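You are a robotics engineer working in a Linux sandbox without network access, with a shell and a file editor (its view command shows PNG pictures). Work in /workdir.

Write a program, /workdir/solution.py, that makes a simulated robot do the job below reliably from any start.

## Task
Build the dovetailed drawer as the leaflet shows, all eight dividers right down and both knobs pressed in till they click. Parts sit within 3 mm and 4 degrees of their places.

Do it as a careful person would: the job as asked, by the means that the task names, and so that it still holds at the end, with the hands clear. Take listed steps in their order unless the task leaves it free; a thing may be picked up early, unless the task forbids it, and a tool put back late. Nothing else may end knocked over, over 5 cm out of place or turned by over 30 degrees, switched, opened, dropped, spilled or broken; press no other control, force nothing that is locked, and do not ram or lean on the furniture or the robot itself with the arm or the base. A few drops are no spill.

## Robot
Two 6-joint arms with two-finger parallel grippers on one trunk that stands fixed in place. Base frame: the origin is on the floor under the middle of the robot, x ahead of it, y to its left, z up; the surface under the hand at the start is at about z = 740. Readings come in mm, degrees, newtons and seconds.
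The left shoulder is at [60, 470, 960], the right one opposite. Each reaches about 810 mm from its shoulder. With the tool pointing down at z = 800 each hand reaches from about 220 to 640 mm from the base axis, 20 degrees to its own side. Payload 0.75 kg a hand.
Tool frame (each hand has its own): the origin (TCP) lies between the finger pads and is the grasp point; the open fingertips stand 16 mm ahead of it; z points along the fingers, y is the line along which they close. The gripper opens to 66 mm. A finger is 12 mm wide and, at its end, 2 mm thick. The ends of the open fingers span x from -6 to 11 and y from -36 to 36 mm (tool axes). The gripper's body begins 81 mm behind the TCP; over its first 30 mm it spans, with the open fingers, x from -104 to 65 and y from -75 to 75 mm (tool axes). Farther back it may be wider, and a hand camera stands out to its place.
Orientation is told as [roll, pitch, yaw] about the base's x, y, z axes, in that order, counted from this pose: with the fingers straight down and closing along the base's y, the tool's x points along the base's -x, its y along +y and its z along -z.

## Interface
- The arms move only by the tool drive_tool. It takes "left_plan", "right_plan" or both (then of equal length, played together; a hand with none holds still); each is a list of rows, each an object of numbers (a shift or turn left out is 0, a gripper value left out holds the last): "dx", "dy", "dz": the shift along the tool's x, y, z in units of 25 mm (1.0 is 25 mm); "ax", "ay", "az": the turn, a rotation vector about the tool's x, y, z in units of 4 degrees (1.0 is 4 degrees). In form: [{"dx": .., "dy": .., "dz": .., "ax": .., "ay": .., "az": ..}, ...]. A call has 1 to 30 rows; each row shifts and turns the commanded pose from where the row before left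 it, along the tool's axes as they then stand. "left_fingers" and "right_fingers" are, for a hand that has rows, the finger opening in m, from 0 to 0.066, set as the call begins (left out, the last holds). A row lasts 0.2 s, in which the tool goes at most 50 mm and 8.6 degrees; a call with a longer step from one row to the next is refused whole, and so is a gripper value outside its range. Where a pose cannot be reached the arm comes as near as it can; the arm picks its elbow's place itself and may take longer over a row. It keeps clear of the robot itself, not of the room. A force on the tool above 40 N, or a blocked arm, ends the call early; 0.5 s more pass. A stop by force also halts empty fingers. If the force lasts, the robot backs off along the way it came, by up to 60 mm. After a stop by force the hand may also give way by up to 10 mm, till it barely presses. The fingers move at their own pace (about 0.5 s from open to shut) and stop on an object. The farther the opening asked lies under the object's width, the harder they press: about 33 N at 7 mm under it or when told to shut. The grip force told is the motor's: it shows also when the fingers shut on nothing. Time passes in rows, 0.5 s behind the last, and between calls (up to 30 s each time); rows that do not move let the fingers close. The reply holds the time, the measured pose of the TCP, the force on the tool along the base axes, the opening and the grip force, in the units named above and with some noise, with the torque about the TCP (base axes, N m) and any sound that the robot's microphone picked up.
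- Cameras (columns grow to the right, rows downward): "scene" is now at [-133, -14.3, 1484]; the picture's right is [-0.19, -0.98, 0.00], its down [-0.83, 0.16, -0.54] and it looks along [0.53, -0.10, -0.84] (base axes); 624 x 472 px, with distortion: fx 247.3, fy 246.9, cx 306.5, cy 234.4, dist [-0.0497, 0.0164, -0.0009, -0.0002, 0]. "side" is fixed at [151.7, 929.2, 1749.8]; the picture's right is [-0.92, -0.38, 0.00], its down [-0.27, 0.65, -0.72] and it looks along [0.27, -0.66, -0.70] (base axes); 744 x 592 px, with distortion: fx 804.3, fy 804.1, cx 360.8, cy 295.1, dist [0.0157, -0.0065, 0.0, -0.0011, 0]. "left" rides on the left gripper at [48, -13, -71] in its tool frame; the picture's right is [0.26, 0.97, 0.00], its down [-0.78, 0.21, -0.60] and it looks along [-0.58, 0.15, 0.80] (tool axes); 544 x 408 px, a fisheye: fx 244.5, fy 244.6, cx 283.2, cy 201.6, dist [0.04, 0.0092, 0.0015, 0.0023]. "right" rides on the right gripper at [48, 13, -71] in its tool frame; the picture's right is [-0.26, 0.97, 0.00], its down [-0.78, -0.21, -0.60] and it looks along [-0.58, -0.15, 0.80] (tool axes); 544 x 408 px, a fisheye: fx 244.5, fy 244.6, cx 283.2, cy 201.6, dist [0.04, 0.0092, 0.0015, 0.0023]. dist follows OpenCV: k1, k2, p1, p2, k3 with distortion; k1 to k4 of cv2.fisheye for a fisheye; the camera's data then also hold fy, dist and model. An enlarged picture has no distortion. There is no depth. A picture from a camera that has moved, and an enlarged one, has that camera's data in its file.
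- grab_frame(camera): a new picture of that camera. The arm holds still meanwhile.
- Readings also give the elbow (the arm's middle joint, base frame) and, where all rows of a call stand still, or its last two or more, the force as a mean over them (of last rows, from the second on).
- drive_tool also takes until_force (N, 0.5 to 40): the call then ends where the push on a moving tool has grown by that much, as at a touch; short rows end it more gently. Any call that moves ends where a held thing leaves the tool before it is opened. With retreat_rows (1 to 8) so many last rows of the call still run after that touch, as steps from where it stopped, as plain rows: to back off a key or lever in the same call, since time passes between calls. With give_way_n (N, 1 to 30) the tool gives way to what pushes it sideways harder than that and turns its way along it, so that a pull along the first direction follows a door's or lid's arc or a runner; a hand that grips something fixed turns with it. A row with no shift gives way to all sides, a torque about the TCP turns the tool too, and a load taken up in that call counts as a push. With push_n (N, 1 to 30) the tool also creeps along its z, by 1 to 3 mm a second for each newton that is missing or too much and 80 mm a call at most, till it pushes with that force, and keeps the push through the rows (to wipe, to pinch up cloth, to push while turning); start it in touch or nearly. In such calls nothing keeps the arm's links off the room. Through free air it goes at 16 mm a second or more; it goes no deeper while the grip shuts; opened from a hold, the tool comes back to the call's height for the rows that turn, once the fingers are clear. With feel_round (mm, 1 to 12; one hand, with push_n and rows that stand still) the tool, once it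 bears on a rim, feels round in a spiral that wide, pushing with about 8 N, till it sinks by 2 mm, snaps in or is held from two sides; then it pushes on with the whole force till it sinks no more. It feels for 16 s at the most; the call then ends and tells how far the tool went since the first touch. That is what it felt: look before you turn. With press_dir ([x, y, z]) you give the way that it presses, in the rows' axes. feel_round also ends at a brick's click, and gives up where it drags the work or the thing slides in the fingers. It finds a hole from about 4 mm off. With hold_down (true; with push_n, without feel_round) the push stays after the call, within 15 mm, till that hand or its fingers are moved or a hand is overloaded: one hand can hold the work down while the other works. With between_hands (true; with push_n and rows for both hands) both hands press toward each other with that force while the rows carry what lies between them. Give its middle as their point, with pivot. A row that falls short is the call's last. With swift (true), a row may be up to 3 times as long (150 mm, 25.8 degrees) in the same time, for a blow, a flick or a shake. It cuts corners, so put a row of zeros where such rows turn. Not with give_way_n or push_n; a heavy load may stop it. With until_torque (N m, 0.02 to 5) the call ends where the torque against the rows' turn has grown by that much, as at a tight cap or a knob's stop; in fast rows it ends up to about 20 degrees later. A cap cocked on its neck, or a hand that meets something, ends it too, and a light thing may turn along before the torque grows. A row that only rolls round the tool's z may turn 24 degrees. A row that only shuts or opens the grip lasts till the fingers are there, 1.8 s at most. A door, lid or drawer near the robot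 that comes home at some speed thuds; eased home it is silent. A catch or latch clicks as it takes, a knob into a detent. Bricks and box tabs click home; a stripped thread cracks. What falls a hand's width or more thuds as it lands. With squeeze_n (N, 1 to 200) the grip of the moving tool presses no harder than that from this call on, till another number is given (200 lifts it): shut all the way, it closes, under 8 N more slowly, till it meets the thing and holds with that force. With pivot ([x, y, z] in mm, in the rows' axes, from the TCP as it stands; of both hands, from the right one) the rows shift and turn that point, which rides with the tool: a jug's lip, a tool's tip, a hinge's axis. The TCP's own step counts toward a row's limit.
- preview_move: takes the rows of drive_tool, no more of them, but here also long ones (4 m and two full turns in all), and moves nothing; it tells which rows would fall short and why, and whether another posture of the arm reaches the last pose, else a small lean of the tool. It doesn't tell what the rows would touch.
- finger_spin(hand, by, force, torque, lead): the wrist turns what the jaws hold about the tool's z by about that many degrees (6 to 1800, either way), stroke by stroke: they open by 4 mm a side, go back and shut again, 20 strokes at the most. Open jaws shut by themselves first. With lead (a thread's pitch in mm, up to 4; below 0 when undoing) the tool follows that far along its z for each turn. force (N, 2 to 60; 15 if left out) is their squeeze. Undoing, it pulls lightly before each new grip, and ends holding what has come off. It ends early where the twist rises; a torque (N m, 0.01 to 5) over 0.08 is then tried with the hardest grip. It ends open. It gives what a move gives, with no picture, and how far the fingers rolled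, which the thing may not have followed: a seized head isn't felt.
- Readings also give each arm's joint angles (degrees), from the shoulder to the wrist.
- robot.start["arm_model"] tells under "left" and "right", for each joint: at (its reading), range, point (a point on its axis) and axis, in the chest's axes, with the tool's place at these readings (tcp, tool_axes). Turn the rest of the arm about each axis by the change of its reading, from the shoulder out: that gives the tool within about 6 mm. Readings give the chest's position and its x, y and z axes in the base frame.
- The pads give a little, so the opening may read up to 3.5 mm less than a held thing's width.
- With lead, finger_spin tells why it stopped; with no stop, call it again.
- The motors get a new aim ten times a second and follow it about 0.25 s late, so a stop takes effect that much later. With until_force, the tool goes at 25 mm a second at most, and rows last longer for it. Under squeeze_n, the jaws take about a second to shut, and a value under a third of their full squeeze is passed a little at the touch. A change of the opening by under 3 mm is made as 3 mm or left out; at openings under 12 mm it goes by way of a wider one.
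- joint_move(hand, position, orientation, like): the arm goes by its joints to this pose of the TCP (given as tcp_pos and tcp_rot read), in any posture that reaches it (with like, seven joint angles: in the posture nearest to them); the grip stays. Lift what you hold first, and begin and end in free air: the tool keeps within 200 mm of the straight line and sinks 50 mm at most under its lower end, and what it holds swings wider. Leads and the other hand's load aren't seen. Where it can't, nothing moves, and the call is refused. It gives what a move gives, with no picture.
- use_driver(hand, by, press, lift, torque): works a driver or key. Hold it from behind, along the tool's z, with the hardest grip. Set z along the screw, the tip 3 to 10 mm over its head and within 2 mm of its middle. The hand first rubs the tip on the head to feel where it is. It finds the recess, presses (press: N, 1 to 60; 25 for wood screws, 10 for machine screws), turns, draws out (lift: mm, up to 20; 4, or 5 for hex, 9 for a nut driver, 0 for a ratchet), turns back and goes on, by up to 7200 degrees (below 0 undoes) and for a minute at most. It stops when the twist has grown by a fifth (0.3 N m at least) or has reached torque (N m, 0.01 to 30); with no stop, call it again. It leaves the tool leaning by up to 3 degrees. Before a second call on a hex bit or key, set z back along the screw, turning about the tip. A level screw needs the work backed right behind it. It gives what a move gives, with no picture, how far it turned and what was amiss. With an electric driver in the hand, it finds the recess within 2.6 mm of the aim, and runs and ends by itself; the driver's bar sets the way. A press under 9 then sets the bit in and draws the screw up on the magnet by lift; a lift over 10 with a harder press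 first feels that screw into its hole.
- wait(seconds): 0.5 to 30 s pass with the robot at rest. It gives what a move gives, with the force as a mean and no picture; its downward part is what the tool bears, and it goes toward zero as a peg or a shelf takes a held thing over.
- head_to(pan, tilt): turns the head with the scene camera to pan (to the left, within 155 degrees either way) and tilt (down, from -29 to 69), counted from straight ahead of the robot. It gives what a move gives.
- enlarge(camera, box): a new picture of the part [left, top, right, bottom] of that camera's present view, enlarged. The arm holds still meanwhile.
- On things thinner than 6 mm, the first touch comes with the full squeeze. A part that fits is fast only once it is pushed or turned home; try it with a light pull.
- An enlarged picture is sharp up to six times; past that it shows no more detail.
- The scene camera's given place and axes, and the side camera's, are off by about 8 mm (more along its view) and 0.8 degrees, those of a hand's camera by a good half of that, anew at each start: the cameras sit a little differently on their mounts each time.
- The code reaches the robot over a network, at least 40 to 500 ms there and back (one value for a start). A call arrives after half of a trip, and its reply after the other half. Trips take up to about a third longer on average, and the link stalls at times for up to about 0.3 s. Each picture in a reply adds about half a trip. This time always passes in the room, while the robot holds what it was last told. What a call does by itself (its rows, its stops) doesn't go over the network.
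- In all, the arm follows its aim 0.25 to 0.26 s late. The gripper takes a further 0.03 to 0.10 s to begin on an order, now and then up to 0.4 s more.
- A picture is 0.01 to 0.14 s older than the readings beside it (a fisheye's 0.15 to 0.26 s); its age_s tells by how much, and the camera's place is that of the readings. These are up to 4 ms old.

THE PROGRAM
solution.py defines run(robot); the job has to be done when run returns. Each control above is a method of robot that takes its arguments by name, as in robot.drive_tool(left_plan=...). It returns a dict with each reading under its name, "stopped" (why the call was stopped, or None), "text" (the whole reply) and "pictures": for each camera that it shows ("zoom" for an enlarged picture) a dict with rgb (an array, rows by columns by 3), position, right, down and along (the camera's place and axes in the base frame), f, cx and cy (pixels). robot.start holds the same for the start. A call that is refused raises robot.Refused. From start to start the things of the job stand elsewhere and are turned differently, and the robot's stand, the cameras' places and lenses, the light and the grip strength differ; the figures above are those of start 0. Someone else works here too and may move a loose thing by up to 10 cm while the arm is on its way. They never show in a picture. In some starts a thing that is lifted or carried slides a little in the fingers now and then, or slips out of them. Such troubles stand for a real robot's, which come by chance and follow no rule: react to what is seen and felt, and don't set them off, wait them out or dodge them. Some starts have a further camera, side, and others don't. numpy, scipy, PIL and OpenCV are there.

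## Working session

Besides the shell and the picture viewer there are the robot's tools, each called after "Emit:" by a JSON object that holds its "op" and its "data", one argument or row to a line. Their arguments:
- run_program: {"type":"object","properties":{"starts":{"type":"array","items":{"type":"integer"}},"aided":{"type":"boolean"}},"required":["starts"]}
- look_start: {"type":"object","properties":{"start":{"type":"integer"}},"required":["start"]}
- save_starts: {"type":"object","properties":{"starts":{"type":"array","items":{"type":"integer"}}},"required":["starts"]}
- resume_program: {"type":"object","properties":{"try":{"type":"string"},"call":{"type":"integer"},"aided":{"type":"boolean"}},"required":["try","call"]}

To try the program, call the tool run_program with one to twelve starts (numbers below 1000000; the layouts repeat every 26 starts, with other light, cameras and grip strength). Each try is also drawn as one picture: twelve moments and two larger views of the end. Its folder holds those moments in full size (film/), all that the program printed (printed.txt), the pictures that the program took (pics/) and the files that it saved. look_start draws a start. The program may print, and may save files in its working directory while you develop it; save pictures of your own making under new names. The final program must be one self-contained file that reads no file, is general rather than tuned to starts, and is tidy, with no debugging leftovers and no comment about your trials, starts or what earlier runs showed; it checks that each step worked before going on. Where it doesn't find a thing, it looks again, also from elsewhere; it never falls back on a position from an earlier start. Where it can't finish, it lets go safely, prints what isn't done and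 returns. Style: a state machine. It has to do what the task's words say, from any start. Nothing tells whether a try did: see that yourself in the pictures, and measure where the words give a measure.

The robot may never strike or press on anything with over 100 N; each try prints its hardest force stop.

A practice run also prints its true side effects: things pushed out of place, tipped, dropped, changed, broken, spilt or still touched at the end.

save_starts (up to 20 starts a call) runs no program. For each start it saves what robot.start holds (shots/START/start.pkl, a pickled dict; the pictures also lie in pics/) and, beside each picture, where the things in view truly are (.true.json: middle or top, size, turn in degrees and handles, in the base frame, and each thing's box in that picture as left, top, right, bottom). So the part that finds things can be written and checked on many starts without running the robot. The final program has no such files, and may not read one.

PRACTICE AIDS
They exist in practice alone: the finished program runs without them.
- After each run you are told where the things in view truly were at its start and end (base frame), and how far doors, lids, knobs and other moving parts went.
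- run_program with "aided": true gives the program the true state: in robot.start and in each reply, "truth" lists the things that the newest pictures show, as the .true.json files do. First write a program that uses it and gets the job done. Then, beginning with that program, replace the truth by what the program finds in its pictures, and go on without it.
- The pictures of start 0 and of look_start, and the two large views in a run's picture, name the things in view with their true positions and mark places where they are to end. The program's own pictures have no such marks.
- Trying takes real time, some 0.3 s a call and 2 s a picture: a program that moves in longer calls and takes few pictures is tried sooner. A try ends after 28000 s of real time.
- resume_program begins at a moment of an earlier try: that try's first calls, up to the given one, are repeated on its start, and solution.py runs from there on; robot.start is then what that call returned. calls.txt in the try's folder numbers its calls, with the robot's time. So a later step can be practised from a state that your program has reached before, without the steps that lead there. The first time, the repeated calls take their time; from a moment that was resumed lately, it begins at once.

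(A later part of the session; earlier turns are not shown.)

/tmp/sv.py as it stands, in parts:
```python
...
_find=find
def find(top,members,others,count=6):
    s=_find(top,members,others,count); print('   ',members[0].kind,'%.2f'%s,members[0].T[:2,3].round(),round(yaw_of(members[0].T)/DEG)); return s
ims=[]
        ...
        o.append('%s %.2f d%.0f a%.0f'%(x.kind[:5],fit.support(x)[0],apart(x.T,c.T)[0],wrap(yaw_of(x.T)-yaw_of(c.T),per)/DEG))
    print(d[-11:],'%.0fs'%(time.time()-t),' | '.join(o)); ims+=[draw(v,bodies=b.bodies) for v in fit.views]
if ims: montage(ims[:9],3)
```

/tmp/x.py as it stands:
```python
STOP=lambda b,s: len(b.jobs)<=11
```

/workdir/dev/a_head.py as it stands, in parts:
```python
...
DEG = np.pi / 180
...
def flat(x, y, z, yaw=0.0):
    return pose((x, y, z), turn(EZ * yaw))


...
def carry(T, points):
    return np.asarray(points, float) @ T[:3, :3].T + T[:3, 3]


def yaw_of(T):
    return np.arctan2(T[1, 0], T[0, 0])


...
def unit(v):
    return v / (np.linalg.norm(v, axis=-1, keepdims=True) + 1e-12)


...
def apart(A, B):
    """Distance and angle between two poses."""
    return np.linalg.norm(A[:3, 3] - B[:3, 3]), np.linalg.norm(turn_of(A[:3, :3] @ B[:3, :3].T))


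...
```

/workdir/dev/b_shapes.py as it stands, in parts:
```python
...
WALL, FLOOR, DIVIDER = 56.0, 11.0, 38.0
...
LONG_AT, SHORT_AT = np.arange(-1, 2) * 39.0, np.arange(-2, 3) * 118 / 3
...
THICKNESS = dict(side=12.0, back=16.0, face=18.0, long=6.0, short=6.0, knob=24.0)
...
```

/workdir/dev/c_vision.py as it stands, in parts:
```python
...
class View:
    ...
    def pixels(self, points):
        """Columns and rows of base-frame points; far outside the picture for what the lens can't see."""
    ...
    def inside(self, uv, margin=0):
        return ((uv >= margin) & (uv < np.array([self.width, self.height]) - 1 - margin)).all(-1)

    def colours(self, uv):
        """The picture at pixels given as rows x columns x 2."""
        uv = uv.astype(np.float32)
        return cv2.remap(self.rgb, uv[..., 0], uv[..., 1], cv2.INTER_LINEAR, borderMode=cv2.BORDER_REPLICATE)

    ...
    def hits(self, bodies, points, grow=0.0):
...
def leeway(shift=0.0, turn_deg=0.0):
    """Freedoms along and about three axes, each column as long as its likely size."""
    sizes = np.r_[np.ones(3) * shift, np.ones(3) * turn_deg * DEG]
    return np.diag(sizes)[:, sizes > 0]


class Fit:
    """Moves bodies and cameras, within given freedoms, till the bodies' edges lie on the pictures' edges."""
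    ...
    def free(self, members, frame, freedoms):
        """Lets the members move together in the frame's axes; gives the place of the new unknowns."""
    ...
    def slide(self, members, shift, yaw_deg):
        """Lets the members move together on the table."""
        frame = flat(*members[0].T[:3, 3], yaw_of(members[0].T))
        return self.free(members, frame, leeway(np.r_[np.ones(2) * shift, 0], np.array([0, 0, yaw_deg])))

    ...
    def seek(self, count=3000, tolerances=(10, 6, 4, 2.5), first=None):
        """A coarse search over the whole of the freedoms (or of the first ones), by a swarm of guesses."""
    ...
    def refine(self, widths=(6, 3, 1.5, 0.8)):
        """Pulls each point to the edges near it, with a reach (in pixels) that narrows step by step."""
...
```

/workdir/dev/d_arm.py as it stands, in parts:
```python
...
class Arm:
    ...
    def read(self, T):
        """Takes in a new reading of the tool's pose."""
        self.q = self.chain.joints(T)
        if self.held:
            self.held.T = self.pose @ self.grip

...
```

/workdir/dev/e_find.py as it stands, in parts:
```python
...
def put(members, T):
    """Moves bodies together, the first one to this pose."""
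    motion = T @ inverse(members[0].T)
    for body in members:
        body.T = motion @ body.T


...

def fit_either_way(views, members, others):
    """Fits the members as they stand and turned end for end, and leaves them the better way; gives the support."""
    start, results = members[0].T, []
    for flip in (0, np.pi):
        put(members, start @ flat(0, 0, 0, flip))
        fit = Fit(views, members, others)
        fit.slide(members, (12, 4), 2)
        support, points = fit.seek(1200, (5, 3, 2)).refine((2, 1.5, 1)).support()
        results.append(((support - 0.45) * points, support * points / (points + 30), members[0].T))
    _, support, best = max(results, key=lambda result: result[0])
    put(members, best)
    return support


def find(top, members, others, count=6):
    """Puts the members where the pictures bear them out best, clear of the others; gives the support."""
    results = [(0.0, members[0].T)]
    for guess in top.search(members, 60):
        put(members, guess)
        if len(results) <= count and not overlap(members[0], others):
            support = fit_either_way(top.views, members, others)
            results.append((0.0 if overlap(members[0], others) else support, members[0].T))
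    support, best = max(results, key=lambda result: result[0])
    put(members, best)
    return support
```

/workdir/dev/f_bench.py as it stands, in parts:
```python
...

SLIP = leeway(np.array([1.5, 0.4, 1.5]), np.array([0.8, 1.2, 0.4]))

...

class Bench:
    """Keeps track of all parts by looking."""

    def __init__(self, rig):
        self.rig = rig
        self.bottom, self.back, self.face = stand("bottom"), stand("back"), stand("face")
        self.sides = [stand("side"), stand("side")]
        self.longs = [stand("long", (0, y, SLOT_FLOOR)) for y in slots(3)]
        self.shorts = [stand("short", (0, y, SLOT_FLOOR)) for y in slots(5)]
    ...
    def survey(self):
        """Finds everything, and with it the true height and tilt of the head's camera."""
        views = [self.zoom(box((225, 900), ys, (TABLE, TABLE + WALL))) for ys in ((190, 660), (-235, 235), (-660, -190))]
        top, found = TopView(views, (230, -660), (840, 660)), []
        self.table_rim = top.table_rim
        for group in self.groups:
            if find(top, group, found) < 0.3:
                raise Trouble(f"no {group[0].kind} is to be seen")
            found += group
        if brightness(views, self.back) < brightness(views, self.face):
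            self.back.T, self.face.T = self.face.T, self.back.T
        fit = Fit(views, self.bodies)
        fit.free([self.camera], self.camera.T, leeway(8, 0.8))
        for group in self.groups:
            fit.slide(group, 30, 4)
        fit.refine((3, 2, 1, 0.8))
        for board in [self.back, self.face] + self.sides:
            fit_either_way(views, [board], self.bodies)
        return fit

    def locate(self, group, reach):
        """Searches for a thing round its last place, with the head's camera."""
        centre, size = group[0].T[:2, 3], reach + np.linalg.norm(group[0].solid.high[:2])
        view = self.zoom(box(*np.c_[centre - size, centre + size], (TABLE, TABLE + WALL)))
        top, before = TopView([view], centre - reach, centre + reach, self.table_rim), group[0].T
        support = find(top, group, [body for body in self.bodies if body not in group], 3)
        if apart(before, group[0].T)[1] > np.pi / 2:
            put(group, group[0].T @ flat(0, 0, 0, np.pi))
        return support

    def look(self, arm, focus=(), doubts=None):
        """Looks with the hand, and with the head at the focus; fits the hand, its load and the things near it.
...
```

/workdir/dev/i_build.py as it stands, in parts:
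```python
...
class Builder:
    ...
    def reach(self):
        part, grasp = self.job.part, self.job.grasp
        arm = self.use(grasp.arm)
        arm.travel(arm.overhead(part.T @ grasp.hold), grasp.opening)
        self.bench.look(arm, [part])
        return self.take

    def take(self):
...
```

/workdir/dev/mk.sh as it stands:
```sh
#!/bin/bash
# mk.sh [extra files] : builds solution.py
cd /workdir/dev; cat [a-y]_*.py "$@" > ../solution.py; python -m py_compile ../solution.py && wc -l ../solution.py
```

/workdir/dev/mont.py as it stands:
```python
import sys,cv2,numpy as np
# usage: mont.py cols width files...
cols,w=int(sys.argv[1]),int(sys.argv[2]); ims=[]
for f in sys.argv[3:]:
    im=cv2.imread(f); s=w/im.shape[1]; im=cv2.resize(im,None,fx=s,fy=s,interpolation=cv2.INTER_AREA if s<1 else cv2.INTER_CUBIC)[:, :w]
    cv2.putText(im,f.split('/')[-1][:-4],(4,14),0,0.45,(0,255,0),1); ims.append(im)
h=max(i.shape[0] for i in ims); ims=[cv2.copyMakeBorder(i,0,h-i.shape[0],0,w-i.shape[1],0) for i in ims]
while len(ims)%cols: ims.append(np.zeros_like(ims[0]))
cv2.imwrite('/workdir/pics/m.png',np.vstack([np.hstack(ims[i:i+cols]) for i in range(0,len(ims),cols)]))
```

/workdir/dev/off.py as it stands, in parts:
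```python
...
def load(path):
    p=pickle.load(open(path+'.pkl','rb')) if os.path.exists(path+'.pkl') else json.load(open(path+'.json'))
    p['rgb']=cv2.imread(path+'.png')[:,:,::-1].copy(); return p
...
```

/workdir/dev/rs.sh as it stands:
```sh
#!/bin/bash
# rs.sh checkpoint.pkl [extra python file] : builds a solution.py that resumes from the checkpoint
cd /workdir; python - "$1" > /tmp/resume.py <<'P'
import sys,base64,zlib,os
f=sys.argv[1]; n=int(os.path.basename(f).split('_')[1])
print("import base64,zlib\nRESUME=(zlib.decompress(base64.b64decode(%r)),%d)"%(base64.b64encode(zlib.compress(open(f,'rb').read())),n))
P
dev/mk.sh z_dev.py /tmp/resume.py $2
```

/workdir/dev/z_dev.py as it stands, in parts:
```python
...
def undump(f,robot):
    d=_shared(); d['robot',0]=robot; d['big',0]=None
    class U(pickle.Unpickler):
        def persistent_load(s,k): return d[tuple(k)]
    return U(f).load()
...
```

View /workdir/pics/m.png

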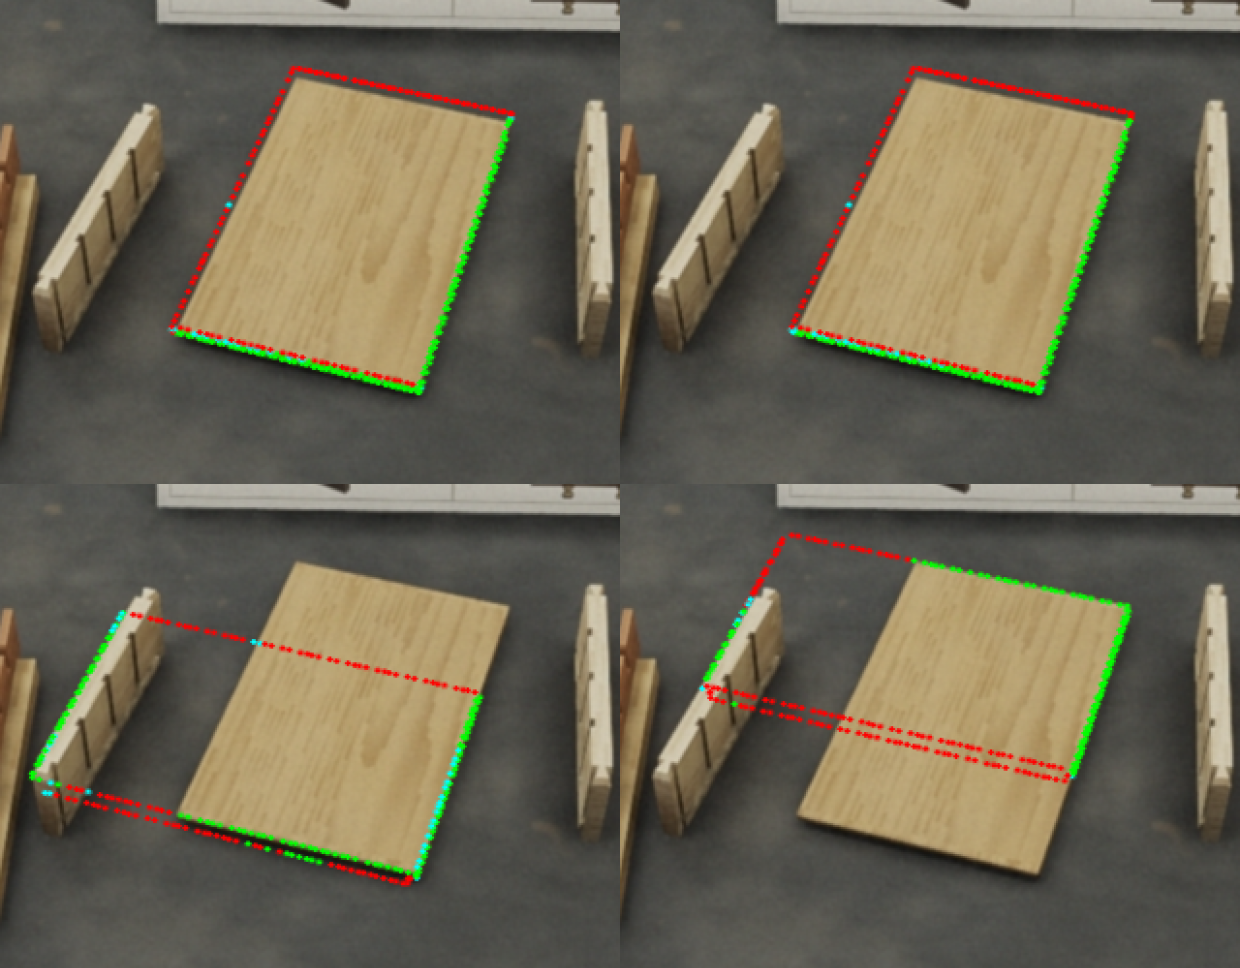

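```bash
cd /workdir; python - <<'E'
s=open('dev/e_find.py').read()
a=s.index("def fit_either_way"); b=s.index("def find(")
s=s[:a]+'''def fit_either_way(views, members, others, distance=0.0):
    """Fits the members as they stand and turned end for end, and leaves them the better way; gives the support.

    The camera's distance from them may be in doubt by so many mm."""
    start, camera, results = members[0].T, views[0].camera, []
    for flip in (0, np.pi):
        put(members, start @ flat(0, 0, 0, flip))
        fit, place = Fit(views, members, others), camera.T
        fit.slide(members, (12, 4), 2)
        fit.free([camera], np.eye(4), np.r_[unit(start[:3, 3] - place[:3, 3]) * distance, 0, 0, 0][:, None])
        support, points = fit.seek(1500, (5, 3, 2)).refine((2, 1.5, 1)).support()
        results.append(((support - 0.45) * points, support * points / (points + 30), members[0].T))
        camera.T = place
    _, support, best = max(results, key=lambda result: result[0])
    put(members, best)
    return support


'''+s[b:]
s=s.replace("def find(top, members, others, count=6):","def find(top, members, others, count, distance=0.0):").replace("fit_either_way(top.views, members, others)","fit_either_way(top.views, members, others, distance)")
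open('dev/e_find.py','w').write(s)
s=open('dev/f_bench.py').read()
s=s.replace("find(top, group, found) < 0.3","find(top, group, found, 6, 20) < 0.3").replace("fit.free([self.camera], self.camera.T, leeway(8, 0.8))","fit.free([self.camera], self.camera.T, leeway(np.array([8, 8, 20]), 0.8))").replace("fit.refine((3, 2, 1, 0.8))\n        for board","fit.refine((5, 4, 3, 2, 1, 0.8))\n        for board")
open('dev/f_bench.py','w').write(s)
s=open('/tmp/sv.py').read()
s=s.replace("def find(top,members,others,count=6):\n    s=_find(top,members,others,count); print('   ',members[0].kind,'%.2f'%s,members[0].T[:2,3].round(),round(yaw_of(members[0].T)/DEG)); return s","def find(*a):\n    s=_find(*a); print('%.2f'%s,end=' '); return s").replace("'%.0fs'%(time.time()-t),","'%.0fs'%(time.time()-t),fit.value[:6],")
open('/tmp/sv.py','w').write(s)
E
python /tmp/sv.py runs/016_start0 runs/012_* runs/015_* 2>&1 | cut -c1-330
```

```text
0.74 0.65 0.63 0.83 0.69 0.69 0.67 0.56 /016_start0 9s [-0.15  0.62 -0.92  0.75  0.09 -0.11] short 0.80 d10 a-1 | long_ 0.75 d7 a-0 | botto 0.73 d8 a-0 | back 0.88 d7 a-1 | face 0.77 d12 a-0 | side 0.74 d9 a-0 | side 0.75 d8 a-1 | tray 0.64 d13 a-1
0.73 0.63 0.71 0.76 0.64 0.74 0.73 0.58 012_start27 10s [-0.11 -0.86  0.24 -1.12  0.24 -0.30] short 0.76 d6 a0 | long_ 0.66 d2 a0 | botto 0.79 d3 a0 | back 0.86 d3 a-0 | face 0.71 d7 a1 | side 0.79 d3 a1 | side 0.78 d5 a0 | tray 0.71 d6 a0
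0.76 0.71 0.70 0.81 0.70 0.76 0.73 0.61 012_start29 9s [ 0.38 -0.11 -0.80 -0.02 -0.60  0.67] short 0.81 d20 a-1 | long_ 0.79 d21 a-1 | botto 0.80 d19 a-1 | back 0.87 d21 a-0 | face 0.79 d21 a-1 | side 0.81 d20 a-1 | side 0.81 d21 a-0 | tray 0.73 d21 a-1
0.78 0.74 0.68 0.80 0.72 0.77 0.76 0.62 012_start30 9s [-0.00 -0.01  0.61 -0.10  0.04 -0.04] short 0.84 d12 a1 | long_ 0.84 d15 a0 | botto 0.77 d11 a1 | back 0.88 d17 a0 | face 0.80 d14 a1 | side 0.84 d13 a1 | side 0.80 d11 a1 | tray 0.79 d13 a1
0.75 0.75 0.73 0.77 0.67 0.71 0.70 0.63 012_start32 9s [-0.07  0.15 -0.64  0.23  0.13 -0.13] short 0.73 d1 a-1 | long_ 0.82 d6 a-0 | botto 0.79 d3 a-0 | back 0.87 d8 a-1 | face 0.75 d3 a-1 | side 0.76 d5 a-1 | side 0.78 d2 a-1 | tray 0.75 d4 a-1
0.76 0.68 0.72 0.85 0.68 0.74 0.71 0.59 012_start34 9s [ 0.03 -0.52  0.24 -0.66  0.05 -0.07] short 0.81 d14 a-1 | long_ 0.76 d16 a-1 | botto 0.79 d15 a-1 | back 0.91 d18 a-1 | face 0.77 d15 a-1 | side 0.79 d14 a-1 | side 0.79 d16 a-1 | tray 0.78 d15 a-1
0.76 0.68 0.57 0.43 0.68 0.70 0.68 0.61 012_start45 8s [-0.19 -0.73  0.79 -1.02  0.43 -0.51] short 0.84 d19 a-0 | long_ 0.81 d18 a1 | botto 0.74 d19 a0 | back 0.69 d857 a4 | face 0.39 d284 a2 | side 0.80 d18 a0 | side 0.76 d18 a0 | tray 0.73 d19 a0
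0.71 0.71 0.71 0.82 0.68 0.71 0.68 0.60 012_start47 8s [ 0.05 -0.47 -0.55 -0.51 -0.05  0.08] short 0.74 d7 a-0 | long_ 0.80 d7 a-0 | botto 0.78 d7 a0 | back 0.90 d6 a0 | face 0.75 d7 a-0 | side 0.75 d7 a-0 | side 0.76 d8 a-0 | tray 0.68 d8 a-0
0.75 0.73 0.69 0.78 0.77 0.71 0.67 0.55 012_start50 8s [-0.14 -0.37  0.67 -0.51  0.08 -0.12] short 0.72 d6 a-0 | long_ 0.78 d6 a0 | botto 0.76 d6 a-0 | back 0.87 d6 a-0 | face 0.82 d6 a0 | side 0.80 d6 a-179 | side 0.74 d6 a-0 | tray 0.71 d6 a0
0.76 0.73 0.64 0.85 0.72 0.72 0.69 0.64 012_start51 9s [-0.23  0.18  0.04  0.21  0.35 -0.41] short 0.82 d4 a-0 | long_ 0.83 d4 a-1 | botto 0.70 d4 a-0 | back 0.92 d4 a-1 | face 0.80 d4 a-0 | side 0.76 d4 a-0 | side 0.79 d4 a-0 | tray 0.76 d4 a-0
0.77 0.74 0.75 0.82 0.69 0.74 0.69 0.62 015_start21 8s [ 0.03 -0.29 -0.13 -0.32 -0.04  0.05] short 0.76 d9 a0 | long_ 0.81 d11 a0 | botto 0.83 d10 a0 | back 0.91 d11 a0 | face 0.75 d9 a-0 | side 0.79 d10 a0 | side 0.78 d9 a-0 | tray 0.72 d10 a-1
0.71 0.64 0.75 0.82 0.63 0.69 0.69 0.54 /015_start5 9s [ 0.59 -0.32  0.40 -0.38 -0.84  1.00] short 0.85 d18 a0 | long_ 0.80 d15 a1 | botto 0.86 d17 a0 | back 0.90 d14 a0 | face 0.75 d20 a-0 | side 0.02 d18 a-180 | side 0.79 d16 a0 | tray 0.66 d18 a0
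```

```bash
cd /workdir; python /tmp/sv.py runs/012_start45 runs/015_start5 >/dev/null 2>&1
```

```text
(no output)
```

View /workdir/pics/m.png

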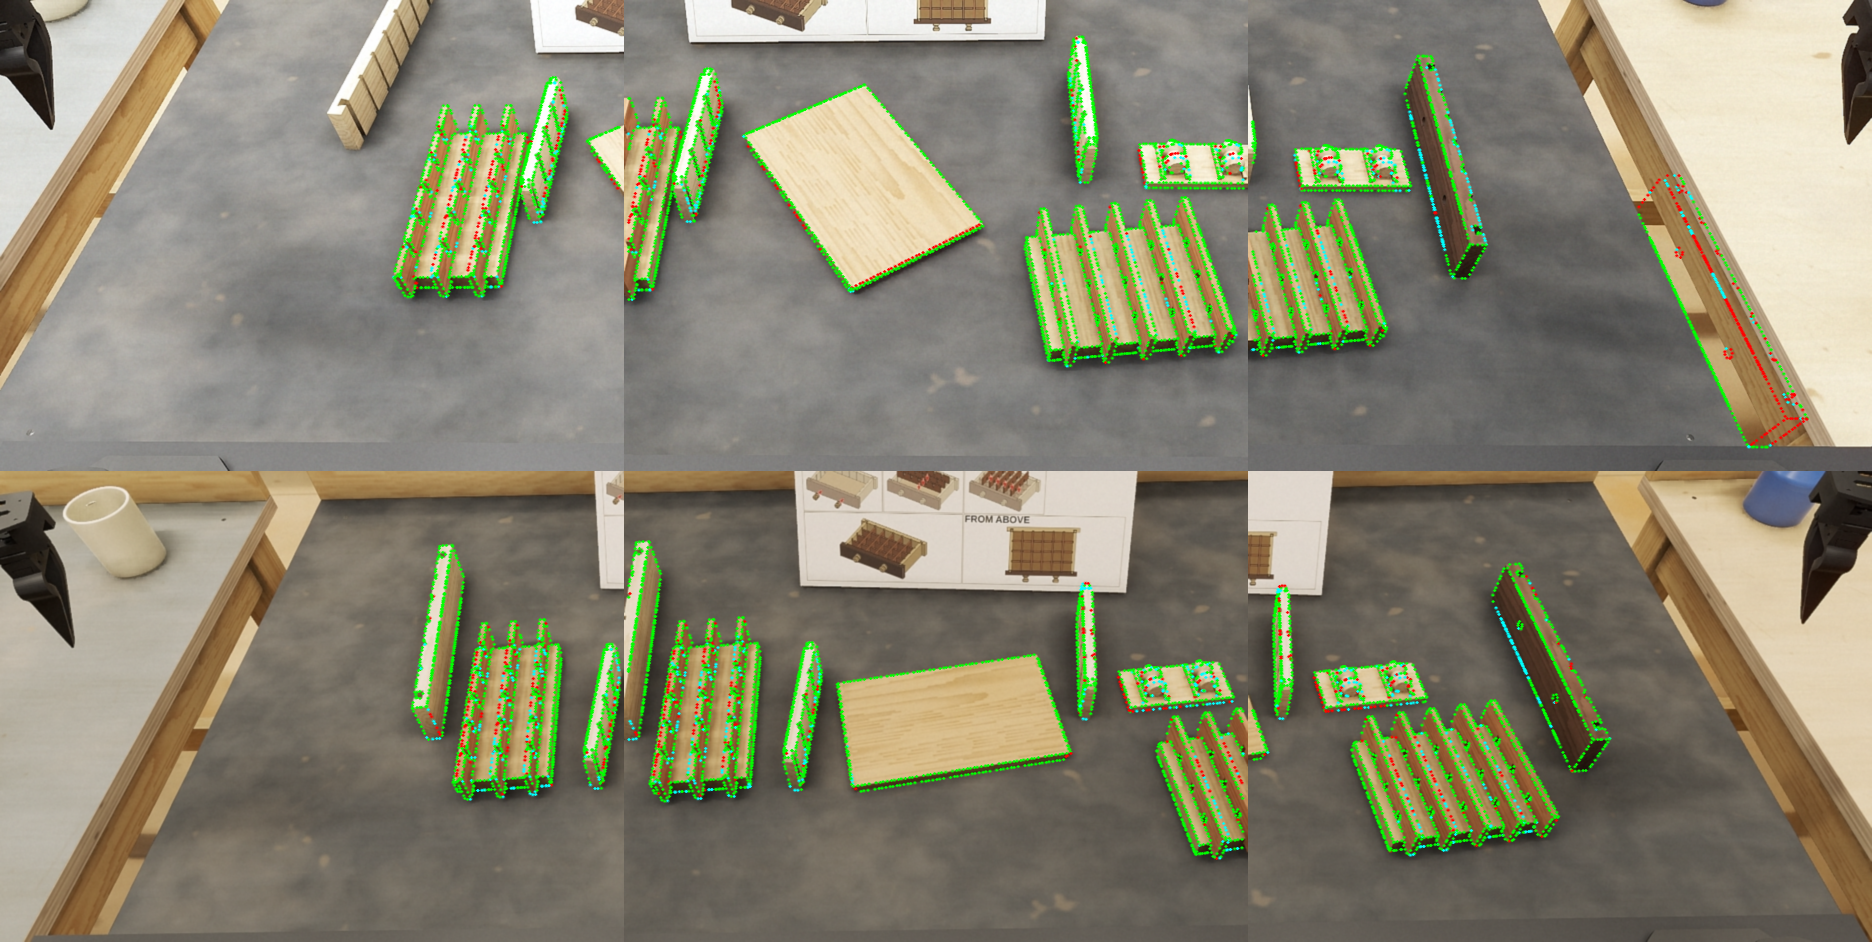

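```bash
cd /workdir; python - <<'E'
s=open('dev/f_bench.py').read()
s=s.replace("find(top, group, found, 6, 20) < 0.3","find(top, group, found, 6, 20) < 0.47")
open('dev/f_bench.py','w').write(s)
s=open('dev/i_build.py').read()
s=s.replace('''        self.bench.look(arm, [part])
        return self.take
''','''        fit, expected = self.bench.look(arm, [part]), part.T
        if part.kind in ("side", "back", "face"):
            fit_either_way(fit.views, [part], self.bench.bodies)
        return self.take if apart(expected, part.T)[1] < 10 * DEG else self.choose
''')
open('dev/i_build.py','w').write(s)
E
dev/mk.sh z_dev.py /tmp/x.py
```

```text
1599 ../solution.py
```

Emit:
{"op": "run_program", "data": {
  "starts": [0]
}}

```text
start 0: the program ran to its end; ended at 99 s after 38 calls; force stops 0; side effects: none; picture: runs/017_start0/film.png
truly, at the start (base frame, mm): oak drawer bottom middle [594.0, -27.0, 745.0], turned -17.0 degrees; dovetailed side middle [572.0, 128.0, 768.0], turned -108.0 degrees; dovetailed side middle [576.0, -176.0, 768.0], turned 85.0 degrees; ash back board middle [518.0, 373.0, 768.0], turned -25.0 degrees; walnut face board middle [606.0, -478.0, 768.0], turned -169.0 degrees; long divider middle [526.0, 263.0, 767.0], turned 0.0 degrees; long divider middle [526.0, 228.0, 767.0], turned 0.0 degrees; long divider middle [525.0, 193.0, 767.0], turned 0.0 degrees; short divider middle [563.0, -266.0, 767.0], turned -2.0 degrees; short divider middle [562.0, -301.0, 767.0], turned -2.0 degrees; short divider middle [561.0, -336.0, 767.0], turned -2.0 degrees; short divider middle [560.0, -371.0, 767.0], turned -2.0 degrees; short divider middle [559.0, -406.0, 767.0], turned -2.0 degrees; turned knob middle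 [714.0, -283.0, 760.0], turned -72.0 degrees; turned knob middle [732.0, -340.0, 760.0], turned -72.0 degrees; wide grooved holder middle [561.0, -336.0, 749.0], turned -92.0 degrees
truly, at the end (base frame, mm): oak drawer bottom middle [375.0, -16.0, 745.0], turned -1.0 degrees; dovetailed side middle [572.0, 128.0, 768.0], turned -108.0 degrees; dovetailed side middle [576.0, -176.0, 768.0], turned 85.0 degrees; ash back board middle [518.0, 373.0, 768.0], turned -25.0 degrees; walnut face board middle [606.0, -478.0, 768.0], turned -169.0 degrees; long divider middle [526.0, 263.0, 767.0], turned 0.0 degrees; long divider middle [526.0, 228.0, 767.0], turned 0.0 degrees; long divider middle [525.0, 193.0, 767.0], turned 0.0 degrees; short divider middle [563.0, -266.0, 767.0], turned -2.0 degrees; short divider middle [562.0, -301.0, 767.0], turned -2.0 degrees; short divider middle [561.0, -336.0, 767.0], turned -2.0 degrees; short divider middle [560.0, -371.0, 767.0], turned -2.0 degrees; short divider middle [559.0, -406.0, 767.0], turned -2.0 degrees; turned knob middle [714.0, -283.0, 760.0], turned -72.0 degrees; turned knob middle [732.0, -340.0, 760.0], turned -72.0 degrees; narrow grooved holder middle [526.0, 228.0, 749.0], turned -90.0 degrees
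[0] begin the far side t=0 real=0
[4] survey the far side t=6 real=4
[7] slide_bottom the far side t=6 real=16
  move 8 l 26 miss [-0.7  1.3 -0.9  0.4  0.2 -0.2] F [-16.0  13.0   1.0] w 0.0 
  look 8 corr [-2.2 -5.9 -1.1  0.4  0.0  2.2] sup 0.69 0.67  3s
  move 11 l 3 miss [-1.6 -0.4  0.1 -0.2 -0.1  0.0] F [ 3.0 -4.0  4.0] w 0.0 
  move 12 l 3 miss [-0.2  0.2  3.1 -0.2 -0.0 -0.1] F [-15.0  12.0   8.0] w 0.0 
[17] slide_bottom the far side t=38 real=33
  move 18 l 10 miss [-0.8  0.7 -1.3 -0.1  0.1  0.2] F [-11.0  16.0  -0.0] w 0.0 
  look 18 corr [-0.5  2.4  0.2  0.1 -0.3  0.0] sup 0.67 0.69  3s
  move 21 l 3 miss [ 0.2  0.1  0.2  0.0  0.0 -0.2] F [-8.0 12.0  4.0] w 0.0 
  move 22 l 3 miss [-0.7 -0.5  1.3 -0.0  0.2 -0.1] F [ 2.0 -3.0  8.0] w 0.0 
[27] slide_bottom the far side t=55 real=45
[27] choose the far side t=55 real=45
[27] reach the far side t=55 real=46
  grasp right tilt 20 at -20 open 34/34 cost 1.7
  move 28 l 26 miss [ 0.3  0.2 -0.2 -0.2  0.1 -0.0] F [-9.0 -4.0 -6.0] w 0.0 
  move 30 r 43 miss [-0.4  0.9 -0.2  0.0  0.1 -0.2] F [-12.0  -9.0   2.0] w 33.9 
  look 30 corr [-1.9  0.9  3.5 -2.8 -3.4  1.2] sup 0.77 0.72 part 0.75/428  2s
[32] choose the far side t=73 real=55
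[32] reach the far side t=73 real=56
  grasp left tilt -30 at 20 open 34/34 cost 3.2
  move 34 r 44 miss [-0.6 -0.4 -2.3  0.0  0.6 -0.1] F [ 0.0  0.0 -7.0] w 33.9 
  move 36 l 48 miss [ 0.3  0.4  0.1  0.2  0.2  0.4] F [-11.0   8.0   3.0] w 33.9 
  look 36 corr [-1.9 -2.7  0.4  1.1 -0.5  0.1] sup 0.76 0.71 part 0.76/584  2s
[38] choose the far side t=97 real=68
Traceback (most recent call last):
  File "solution.py", line 1595, in run
    try: state=b.step(state) if hasattr(b,'step') else state()
                                                       ~~~~~^^
  File "solution.py", line 1421, in choose
    raise Trouble(f"no hand can take a part for {job.name}")
<run_path>.Trouble: no hand can take a part for the far side

END real 68 []
```

```bash
cd /workdir; python dev/mont.py 1 1300 runs/017_start0/L_0030.jpg runs/017_start0/L_0036.jpg
```

```text
(no output)
```

View /workdir/pics/m.png

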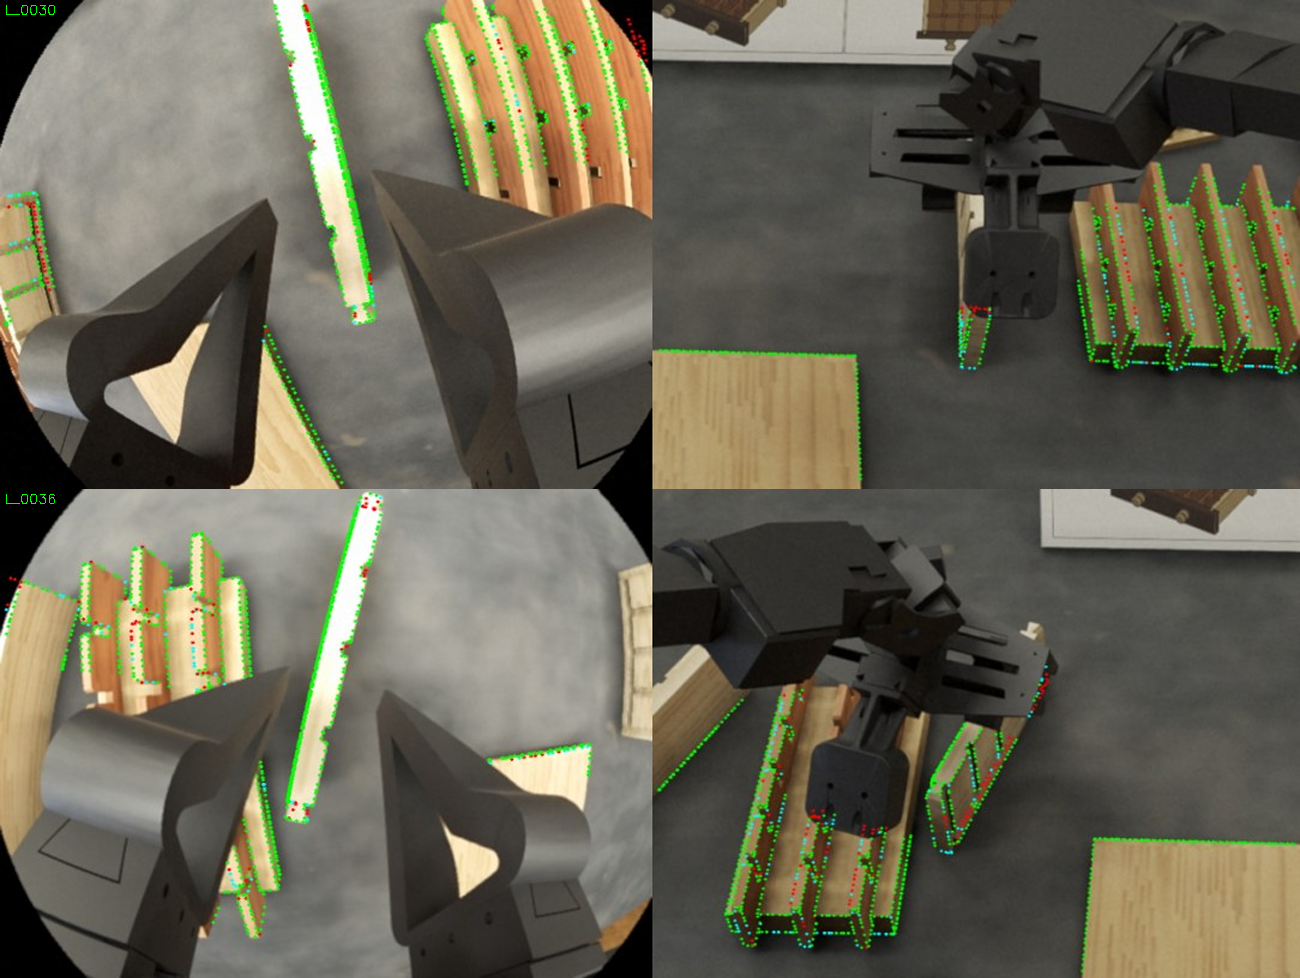

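```bash
cd /workdir; cat >> dev/off.py <<'E'
_draw=draw
exec(open('/workdir/dev/z_dev.py').read().split('CUR={}')[0]); draw=_draw
np.set_printoptions(precision=2,suppress=True,linewidth=200,floatmode='fixed',sign=' ')
class Replay:
    """serves the pictures of a run from call n+1 on"""
    def __init__(s,d,n): s.d,s.n=d,n
    def pic(s):
        s.n+=1; f=glob.glob(f'{s.d}/pics/{s.n:03d}_*.png')[0]; p=load(f[:-4]); p['position']=p.get('position'); return {'pictures':{f[:-4].split('_')[-1]:p}}
    def grab_frame(s,camera): return s.pic()
    def enlarge(s,camera,box): return s.pic()
def look_at(d,n):
    r=Replay(d,n); bench,arm,a,k=undump(open(f'{d}/lk_{n:04d}.pkl','rb'),r); return bench,arm,a,k
def checkpoint(f):
    return undump(open(f,'rb'),Replay(os.path.dirname(f),int(os.path.basename(f).split('_')[1])))
E
cat > /tmp/t.py <<'E'
exec(open('/workdir/dev/off.py').read())
bench,arm,a,k=look_at('runs/017_start0',30); fit=bench.look(arm,*a,**k); part=a[0][0]; print(part.T)
start=part.T
for flip in(0,np.pi):
    part.T=start@flat(0,0,0,flip); f=Fit(fit.views,[part],bench.bodies); f.slide([part],(12,4),2); print(f.seek(1500,(5,3,2)).refine((2,1.5,1)).support(),f.value)
part.T=start
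print(fit_either_way(fit.views,[part],bench.bodies),part.T)
E
python /tmp/t.py
```

```text
Traceback (most recent call last):
  File "/tmp/t.py", line 2, in <module>
    bench,arm,a,k=look_at('runs/017_start0',30); fit=bench.look(arm,*a,**k); part=a[0][0]; print(part.T)
                                                     ~~~~~~~~~~^^^^^^^^^^^^
  File "/workdir/dev/f_bench.py", line 95, in look
    views, doubts = [self.hand_view(arm)], doubts or {}
                     ~~~~~~~~~~~~~~^^^^^
  File "/workdir/dev/f_bench.py", line 57, in hand_view
    picture = self.rig.picture(arm.hand)
  File "/workdir/dev/d_arm.py", line 308, in picture
    return self.robot.grab_frame(camera=camera)["pictures"][camera]
           ~~~~~~~~~~~~~~~~~~~~~^^^^^^^^^^^^^^^
  File "<string>", line 67, in grab_frame
  File "<string>", line 66, in pic
IndexError: list index out of range
```

```bash
cd /workdir; sed -n 26,34p runs/017_start0/calls.txt; ls runs/017_start0/pics | grep png; cat runs/017_start0/pics/032_right.json | head -c 600
```

```text
26 54.9 s joint_move
27 55.2 s enlarge
28 62.6 s drive_tool
29 69.6 s drive_tool
30 73.2 s drive_tool
31 73.5 s grab_frame
32 73.9 s enlarge
33 81.9 s drive_tool
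34 85.7 s drive_tool
000_left.png
000_right.png
000_scene.png
000_side.png
005_scene.png
006_zoom.png
007_zoom.png
008_zoom.png
011_left.png
012_zoom.png
021_zoom.png
024_left.png
025_zoom.png
034_zoom.png
040_right.png
041_zoom.png
048_left.png
049_zoom.pngcat: runs/017_start0/pics/032_right.json: No such file or directory
```

```bash
cd /workdir; python - <<'E'
s=open('dev/off.py').read()
s=s.replace("""f=glob.glob(f'{s.d}/pics/{s.n:03d}_*.png')[0];""","""f=pic_files(s.d)[s.n];""")
s=s.replace("class Replay:","""def pic_files(d):
    calls=[int(l.split()[0]) for l in open(d+'/calls.txt') if 'grab_frame' in l or 'enlarge' in l]
    fs=sorted(glob.glob(d+'/pics/*.png'),key=lambda f:int(os.path.basename(f).split('_')[0]))
    return dict(zip(calls[::-1],fs[::-1]))
class Replay:""")
open('dev/off.py','w').write(s)
E
python /tmp/t.py
```

```text
[[   1.00    0.09    0.00  571.22]
 [  -0.09    1.00    0.00 -183.77]
 [   0.00    0.00    1.00  740.00]
 [   0.00    0.00    0.00    1.00]]
(np.float64(0.7531715709708524), 426) [ 0.00 -0.01 -0.03]
(np.float64(0.7715387470430144), 467) [-0.01  0.00  0.03]
0.7269142022022013 [[  -1.00   -0.09    0.00  571.28]
 [   0.09   -1.00    0.00 -183.79]
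 [   0.00    0.00    1.00  740.00]
 [   0.00    0.00    0.00    1.00]]
```

```bash
cd /workdir; python - <<'E'
s=open('dev/f_bench.py').read()
s=s.replace('''class Bench:''','''def face_right_way(views, board):
    """Turns a board end for end if the grooves show in the other rim of its top; tells whether it did."""
    grooves, rim = LONG_AT if board.kind == "side" else SHORT_AT, THICKNESS[board.kind] / 2 - 1.5
    points = carry(board.T, [(x + step, y, WALL) for x in grooves for y in (rim, -rim) for step in (-8, 0, 8)])
    contrast = np.zeros(2)
    for view in views:
        uv = view.pixels(points).reshape(-1, 6, 2)
        seen = (view.inside(uv, 2) & (view.hits(view.screens, points) > 1).reshape(-1, 6)).all(1)
        rgb = view.colours(uv)[seen].reshape(-1, 2, 3, 3)
        contrast += np.linalg.norm(rgb[:, :, 1] - rgb[:, :, ::2].mean(2), axis=2).sum(0)
    print(board.kind,contrast.round())
    if contrast[1] > contrast[0]:
        board.T = board.T @ flat(0, 0, 0, np.pi)
    return contrast[1] > contrast[0]


class Bench:''')
s=s.replace("fit_either_way(views, [board], self.bodies)","face_right_way(views, board)")
open('dev/f_bench.py','w').write(s)
E
cat > /tmp/t.py <<'E'
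exec(open('/workdir/dev/off.py').read())
for n in(30,36):
    bench,arm,a,k=look_at('runs/017_start0',n); fit=bench.look(arm,*a,**k); part=a[0][0]; face_right_way(fit.views[:1],part)
E
python /tmp/t.py; python /tmp/sv.py runs/016_start0 runs/012_* runs/015_* 2>&1 | cut -c1-330 | sed 's/short.*botto[^|]*|//' | tr '\n' ' ' | sed 's/tray/\n/g'
```

```text
side [ 677.00   11.00]
side [ 718.00    8.00]
0.74 0.65 0.63 0.83 0.69 0.69 0.67 0.56 back [ 1015.00    19.00] face [ 176.00   18.00] side [ 1017.00    14.00] side [ 517.00    9.00] /016_start0 9s [-0.15  0.62 -0.92  0.75  0.09 -0.11]  back 0.88 d7 a-1 | face 0.77 d12 a-0 | side 0.75 d9 a-0 | side 0.75 d7 a-1 | 
 0.64 d13 a-1 0.73 0.63 0.71 0.76 0.64 0.74 0.73 0.58 back [ 1080.00     9.00] face [ 171.00   22.00] side [ 701.00    9.00] side [ 1118.00    13.00] 012_start27 9s [-0.11 -0.86  0.24 -1.12  0.24 -0.30]  back 0.86 d3 a-0 | face 0.71 d7 a1 | side 0.80 d3 a1 | side 0.78 d5 a0 | 
 0.71 d6 a0 0.76 0.71 0.70 0.81 0.70 0.76 0.73 0.61 back [ 992.00   24.00] face [ 217.00   19.00] side [ 1236.00    23.00] side [ 1517.00    20.00] 012_start29 9s [ 0.38 -0.11 -0.80 -0.02 -0.60  0.67]  back 0.87 d21 a-0 | face 0.79 d21 a-1 | side 0.81 d20 a-1 | side 0.81 d21 a-1 | 
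 0.73 d21 a-1 0.78 0.74 0.68 0.80 0.72 0.77 0.76 0.62 back [ 836.00   15.00] face [ 313.00   34.00] side [ 787.00    8.00] side [ 1321.00    28.00] 012_start30 9s [-0.00 -0.01  0.61 -0.10  0.04 -0.04]  back 0.88 d17 a0 | face 0.80 d14 a1 | side 0.84 d13 a1 | side 0.80 d11 a1 | 
 0.79 d13 a1 0.75 0.75 0.73 0.77 0.67 0.71 0.70 0.63 back [ 790.00    9.00] face [ 632.00   11.00] side [ 1303.00    16.00] side [ 690.00    4.00] 012_start32 9s [-0.07  0.15 -0.64  0.23  0.13 -0.13]  back 0.87 d8 a-1 | face 0.75 d3 a-1 | side 0.76 d5 a-1 | side 0.78 d2 a-1 | 
 0.75 d4 a-1 0.76 0.68 0.72 0.85 0.68 0.74 0.71 0.59 back [ 2307.00    39.00] face [ 300.00   18.00] side [ 1134.00    13.00] side [ 725.00   16.00] 012_start34 8s [ 0.03 -0.52  0.24 -0.66  0.05 -0.07]  back 0.91 d18 a-1 | face 0.77 d14 a-1 | side 0.79 d14 a-1 | side 0.79 d16 a-1 | 
 0.78 d15 a-1 0.76 0.68 0.57 0.43 runs/012_start45 no back is to be seen 0.71 0.71 0.71 0.82 0.68 0.71 0.68 0.60 back [ 845.00   14.00] face [ 334.00   16.00] side [ 1099.00    23.00] side [ 608.00   13.00] 012_start47 8s [ 0.05 -0.47 -0.55 -0.51 -0.05  0.08]  back 0.90 d6 a0 | face 0.75 d7 a-0 | side 0.76 d7 a-0 | side 0.76 d8 a-0 | 
 0.68 d8 a-0 0.75 0.73 0.69 0.78 0.77 0.71 0.67 0.55 back [ 866.00   11.00] face [ 1280.00    38.00] side [   5.00  742.00] side [ 619.00   10.00] 012_start50 8s [-0.14 -0.37  0.67 -0.51  0.08 -0.12]  back 0.87 d6 a-0 | face 0.82 d6 a0 | side 0.00 d6 a1 | side 0.74 d6 a-0 | 
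 0.71 d6 a0 0.76 0.73 0.64 0.85 0.72 0.72 0.69 0.64 back [ 2784.00    17.00] face [ 350.00   21.00] side [ 1473.00    27.00] side [ 660.00    3.00] 012_start51 8s [-0.23  0.18  0.04  0.21  0.35 -0.41]  back 0.92 d4 a-1 | face 0.80 d4 a-0 | side 0.76 d4 a-0 | side 0.79 d4 a-0 | 
 0.76 d4 a-0 0.77 0.74 0.75 0.82 0.69 0.74 0.69 0.62 back [ 958.00   19.00] face [ 477.00   33.00] side [ 1398.00    50.00] side [ 643.00   15.00] 015_start21 8s [ 0.03 -0.29 -0.13 -0.32 -0.04  0.05]  back 0.91 d11 a0 | face 0.75 d9 a-0 | side 0.79 d10 a0 | side 0.78 d9 a-0 | 
 0.72 d10 a-1 0.71 0.64 0.75 0.82 0.63 0.69 0.69 0.54 back [ 1247.00    12.00] face [ 260.00   19.00] side [ 1064.00    12.00] side [ 1232.00    14.00] /015_start5 9s [ 0.59 -0.32  0.40 -0.38 -0.84  1.00]  back 0.90 d14 a0 | face 0.75 d20 a-0 | side 0.72 d17 a0 | side 0.79 d16 a0 | 
 0.66 d18 a0 
```

```bash
cd /workdir; python - <<'E'
s=open('dev/f_bench.py').read()
s=s.replace("    print(board.kind,contrast.round())\n","").replace("    return contrast[1] > contrast[0]\n","").replace("; tells whether it did.",".")
s=s.replace("""            put(group, group[0].T @ flat(0, 0, 0, np.pi))
        return support""","""            put(group, group[0].T @ flat(0, 0, 0, np.pi))
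        if group[0].kind in BOARDS:
            face_right_way([view], group[0])
        return support""")
s=s.replace("SLIP = leeway","BOARDS = (\"side\", \"back\", \"face\")\nSLIP = leeway")
open('dev/f_bench.py','w').write(s)
s=open('dev/i_build.py').read()
s=s.replace('''        fit, expected = self.bench.look(arm, [part]), part.T
        if part.kind in ("side", "back", "face"):
            fit_either_way(fit.views, [part], self.bench.bodies)
        return self.take if apart(expected, part.T)[1] < 10 * DEG else self.choose
''','''        self.bench.look(arm, [part])
        return self.take
''')
open('dev/i_build.py','w').write(s)
E
dev/rs.sh runs/017_start0/ck_0027_choose.pkl /tmp/x.py
```

```text
1616 ../solution.py
```

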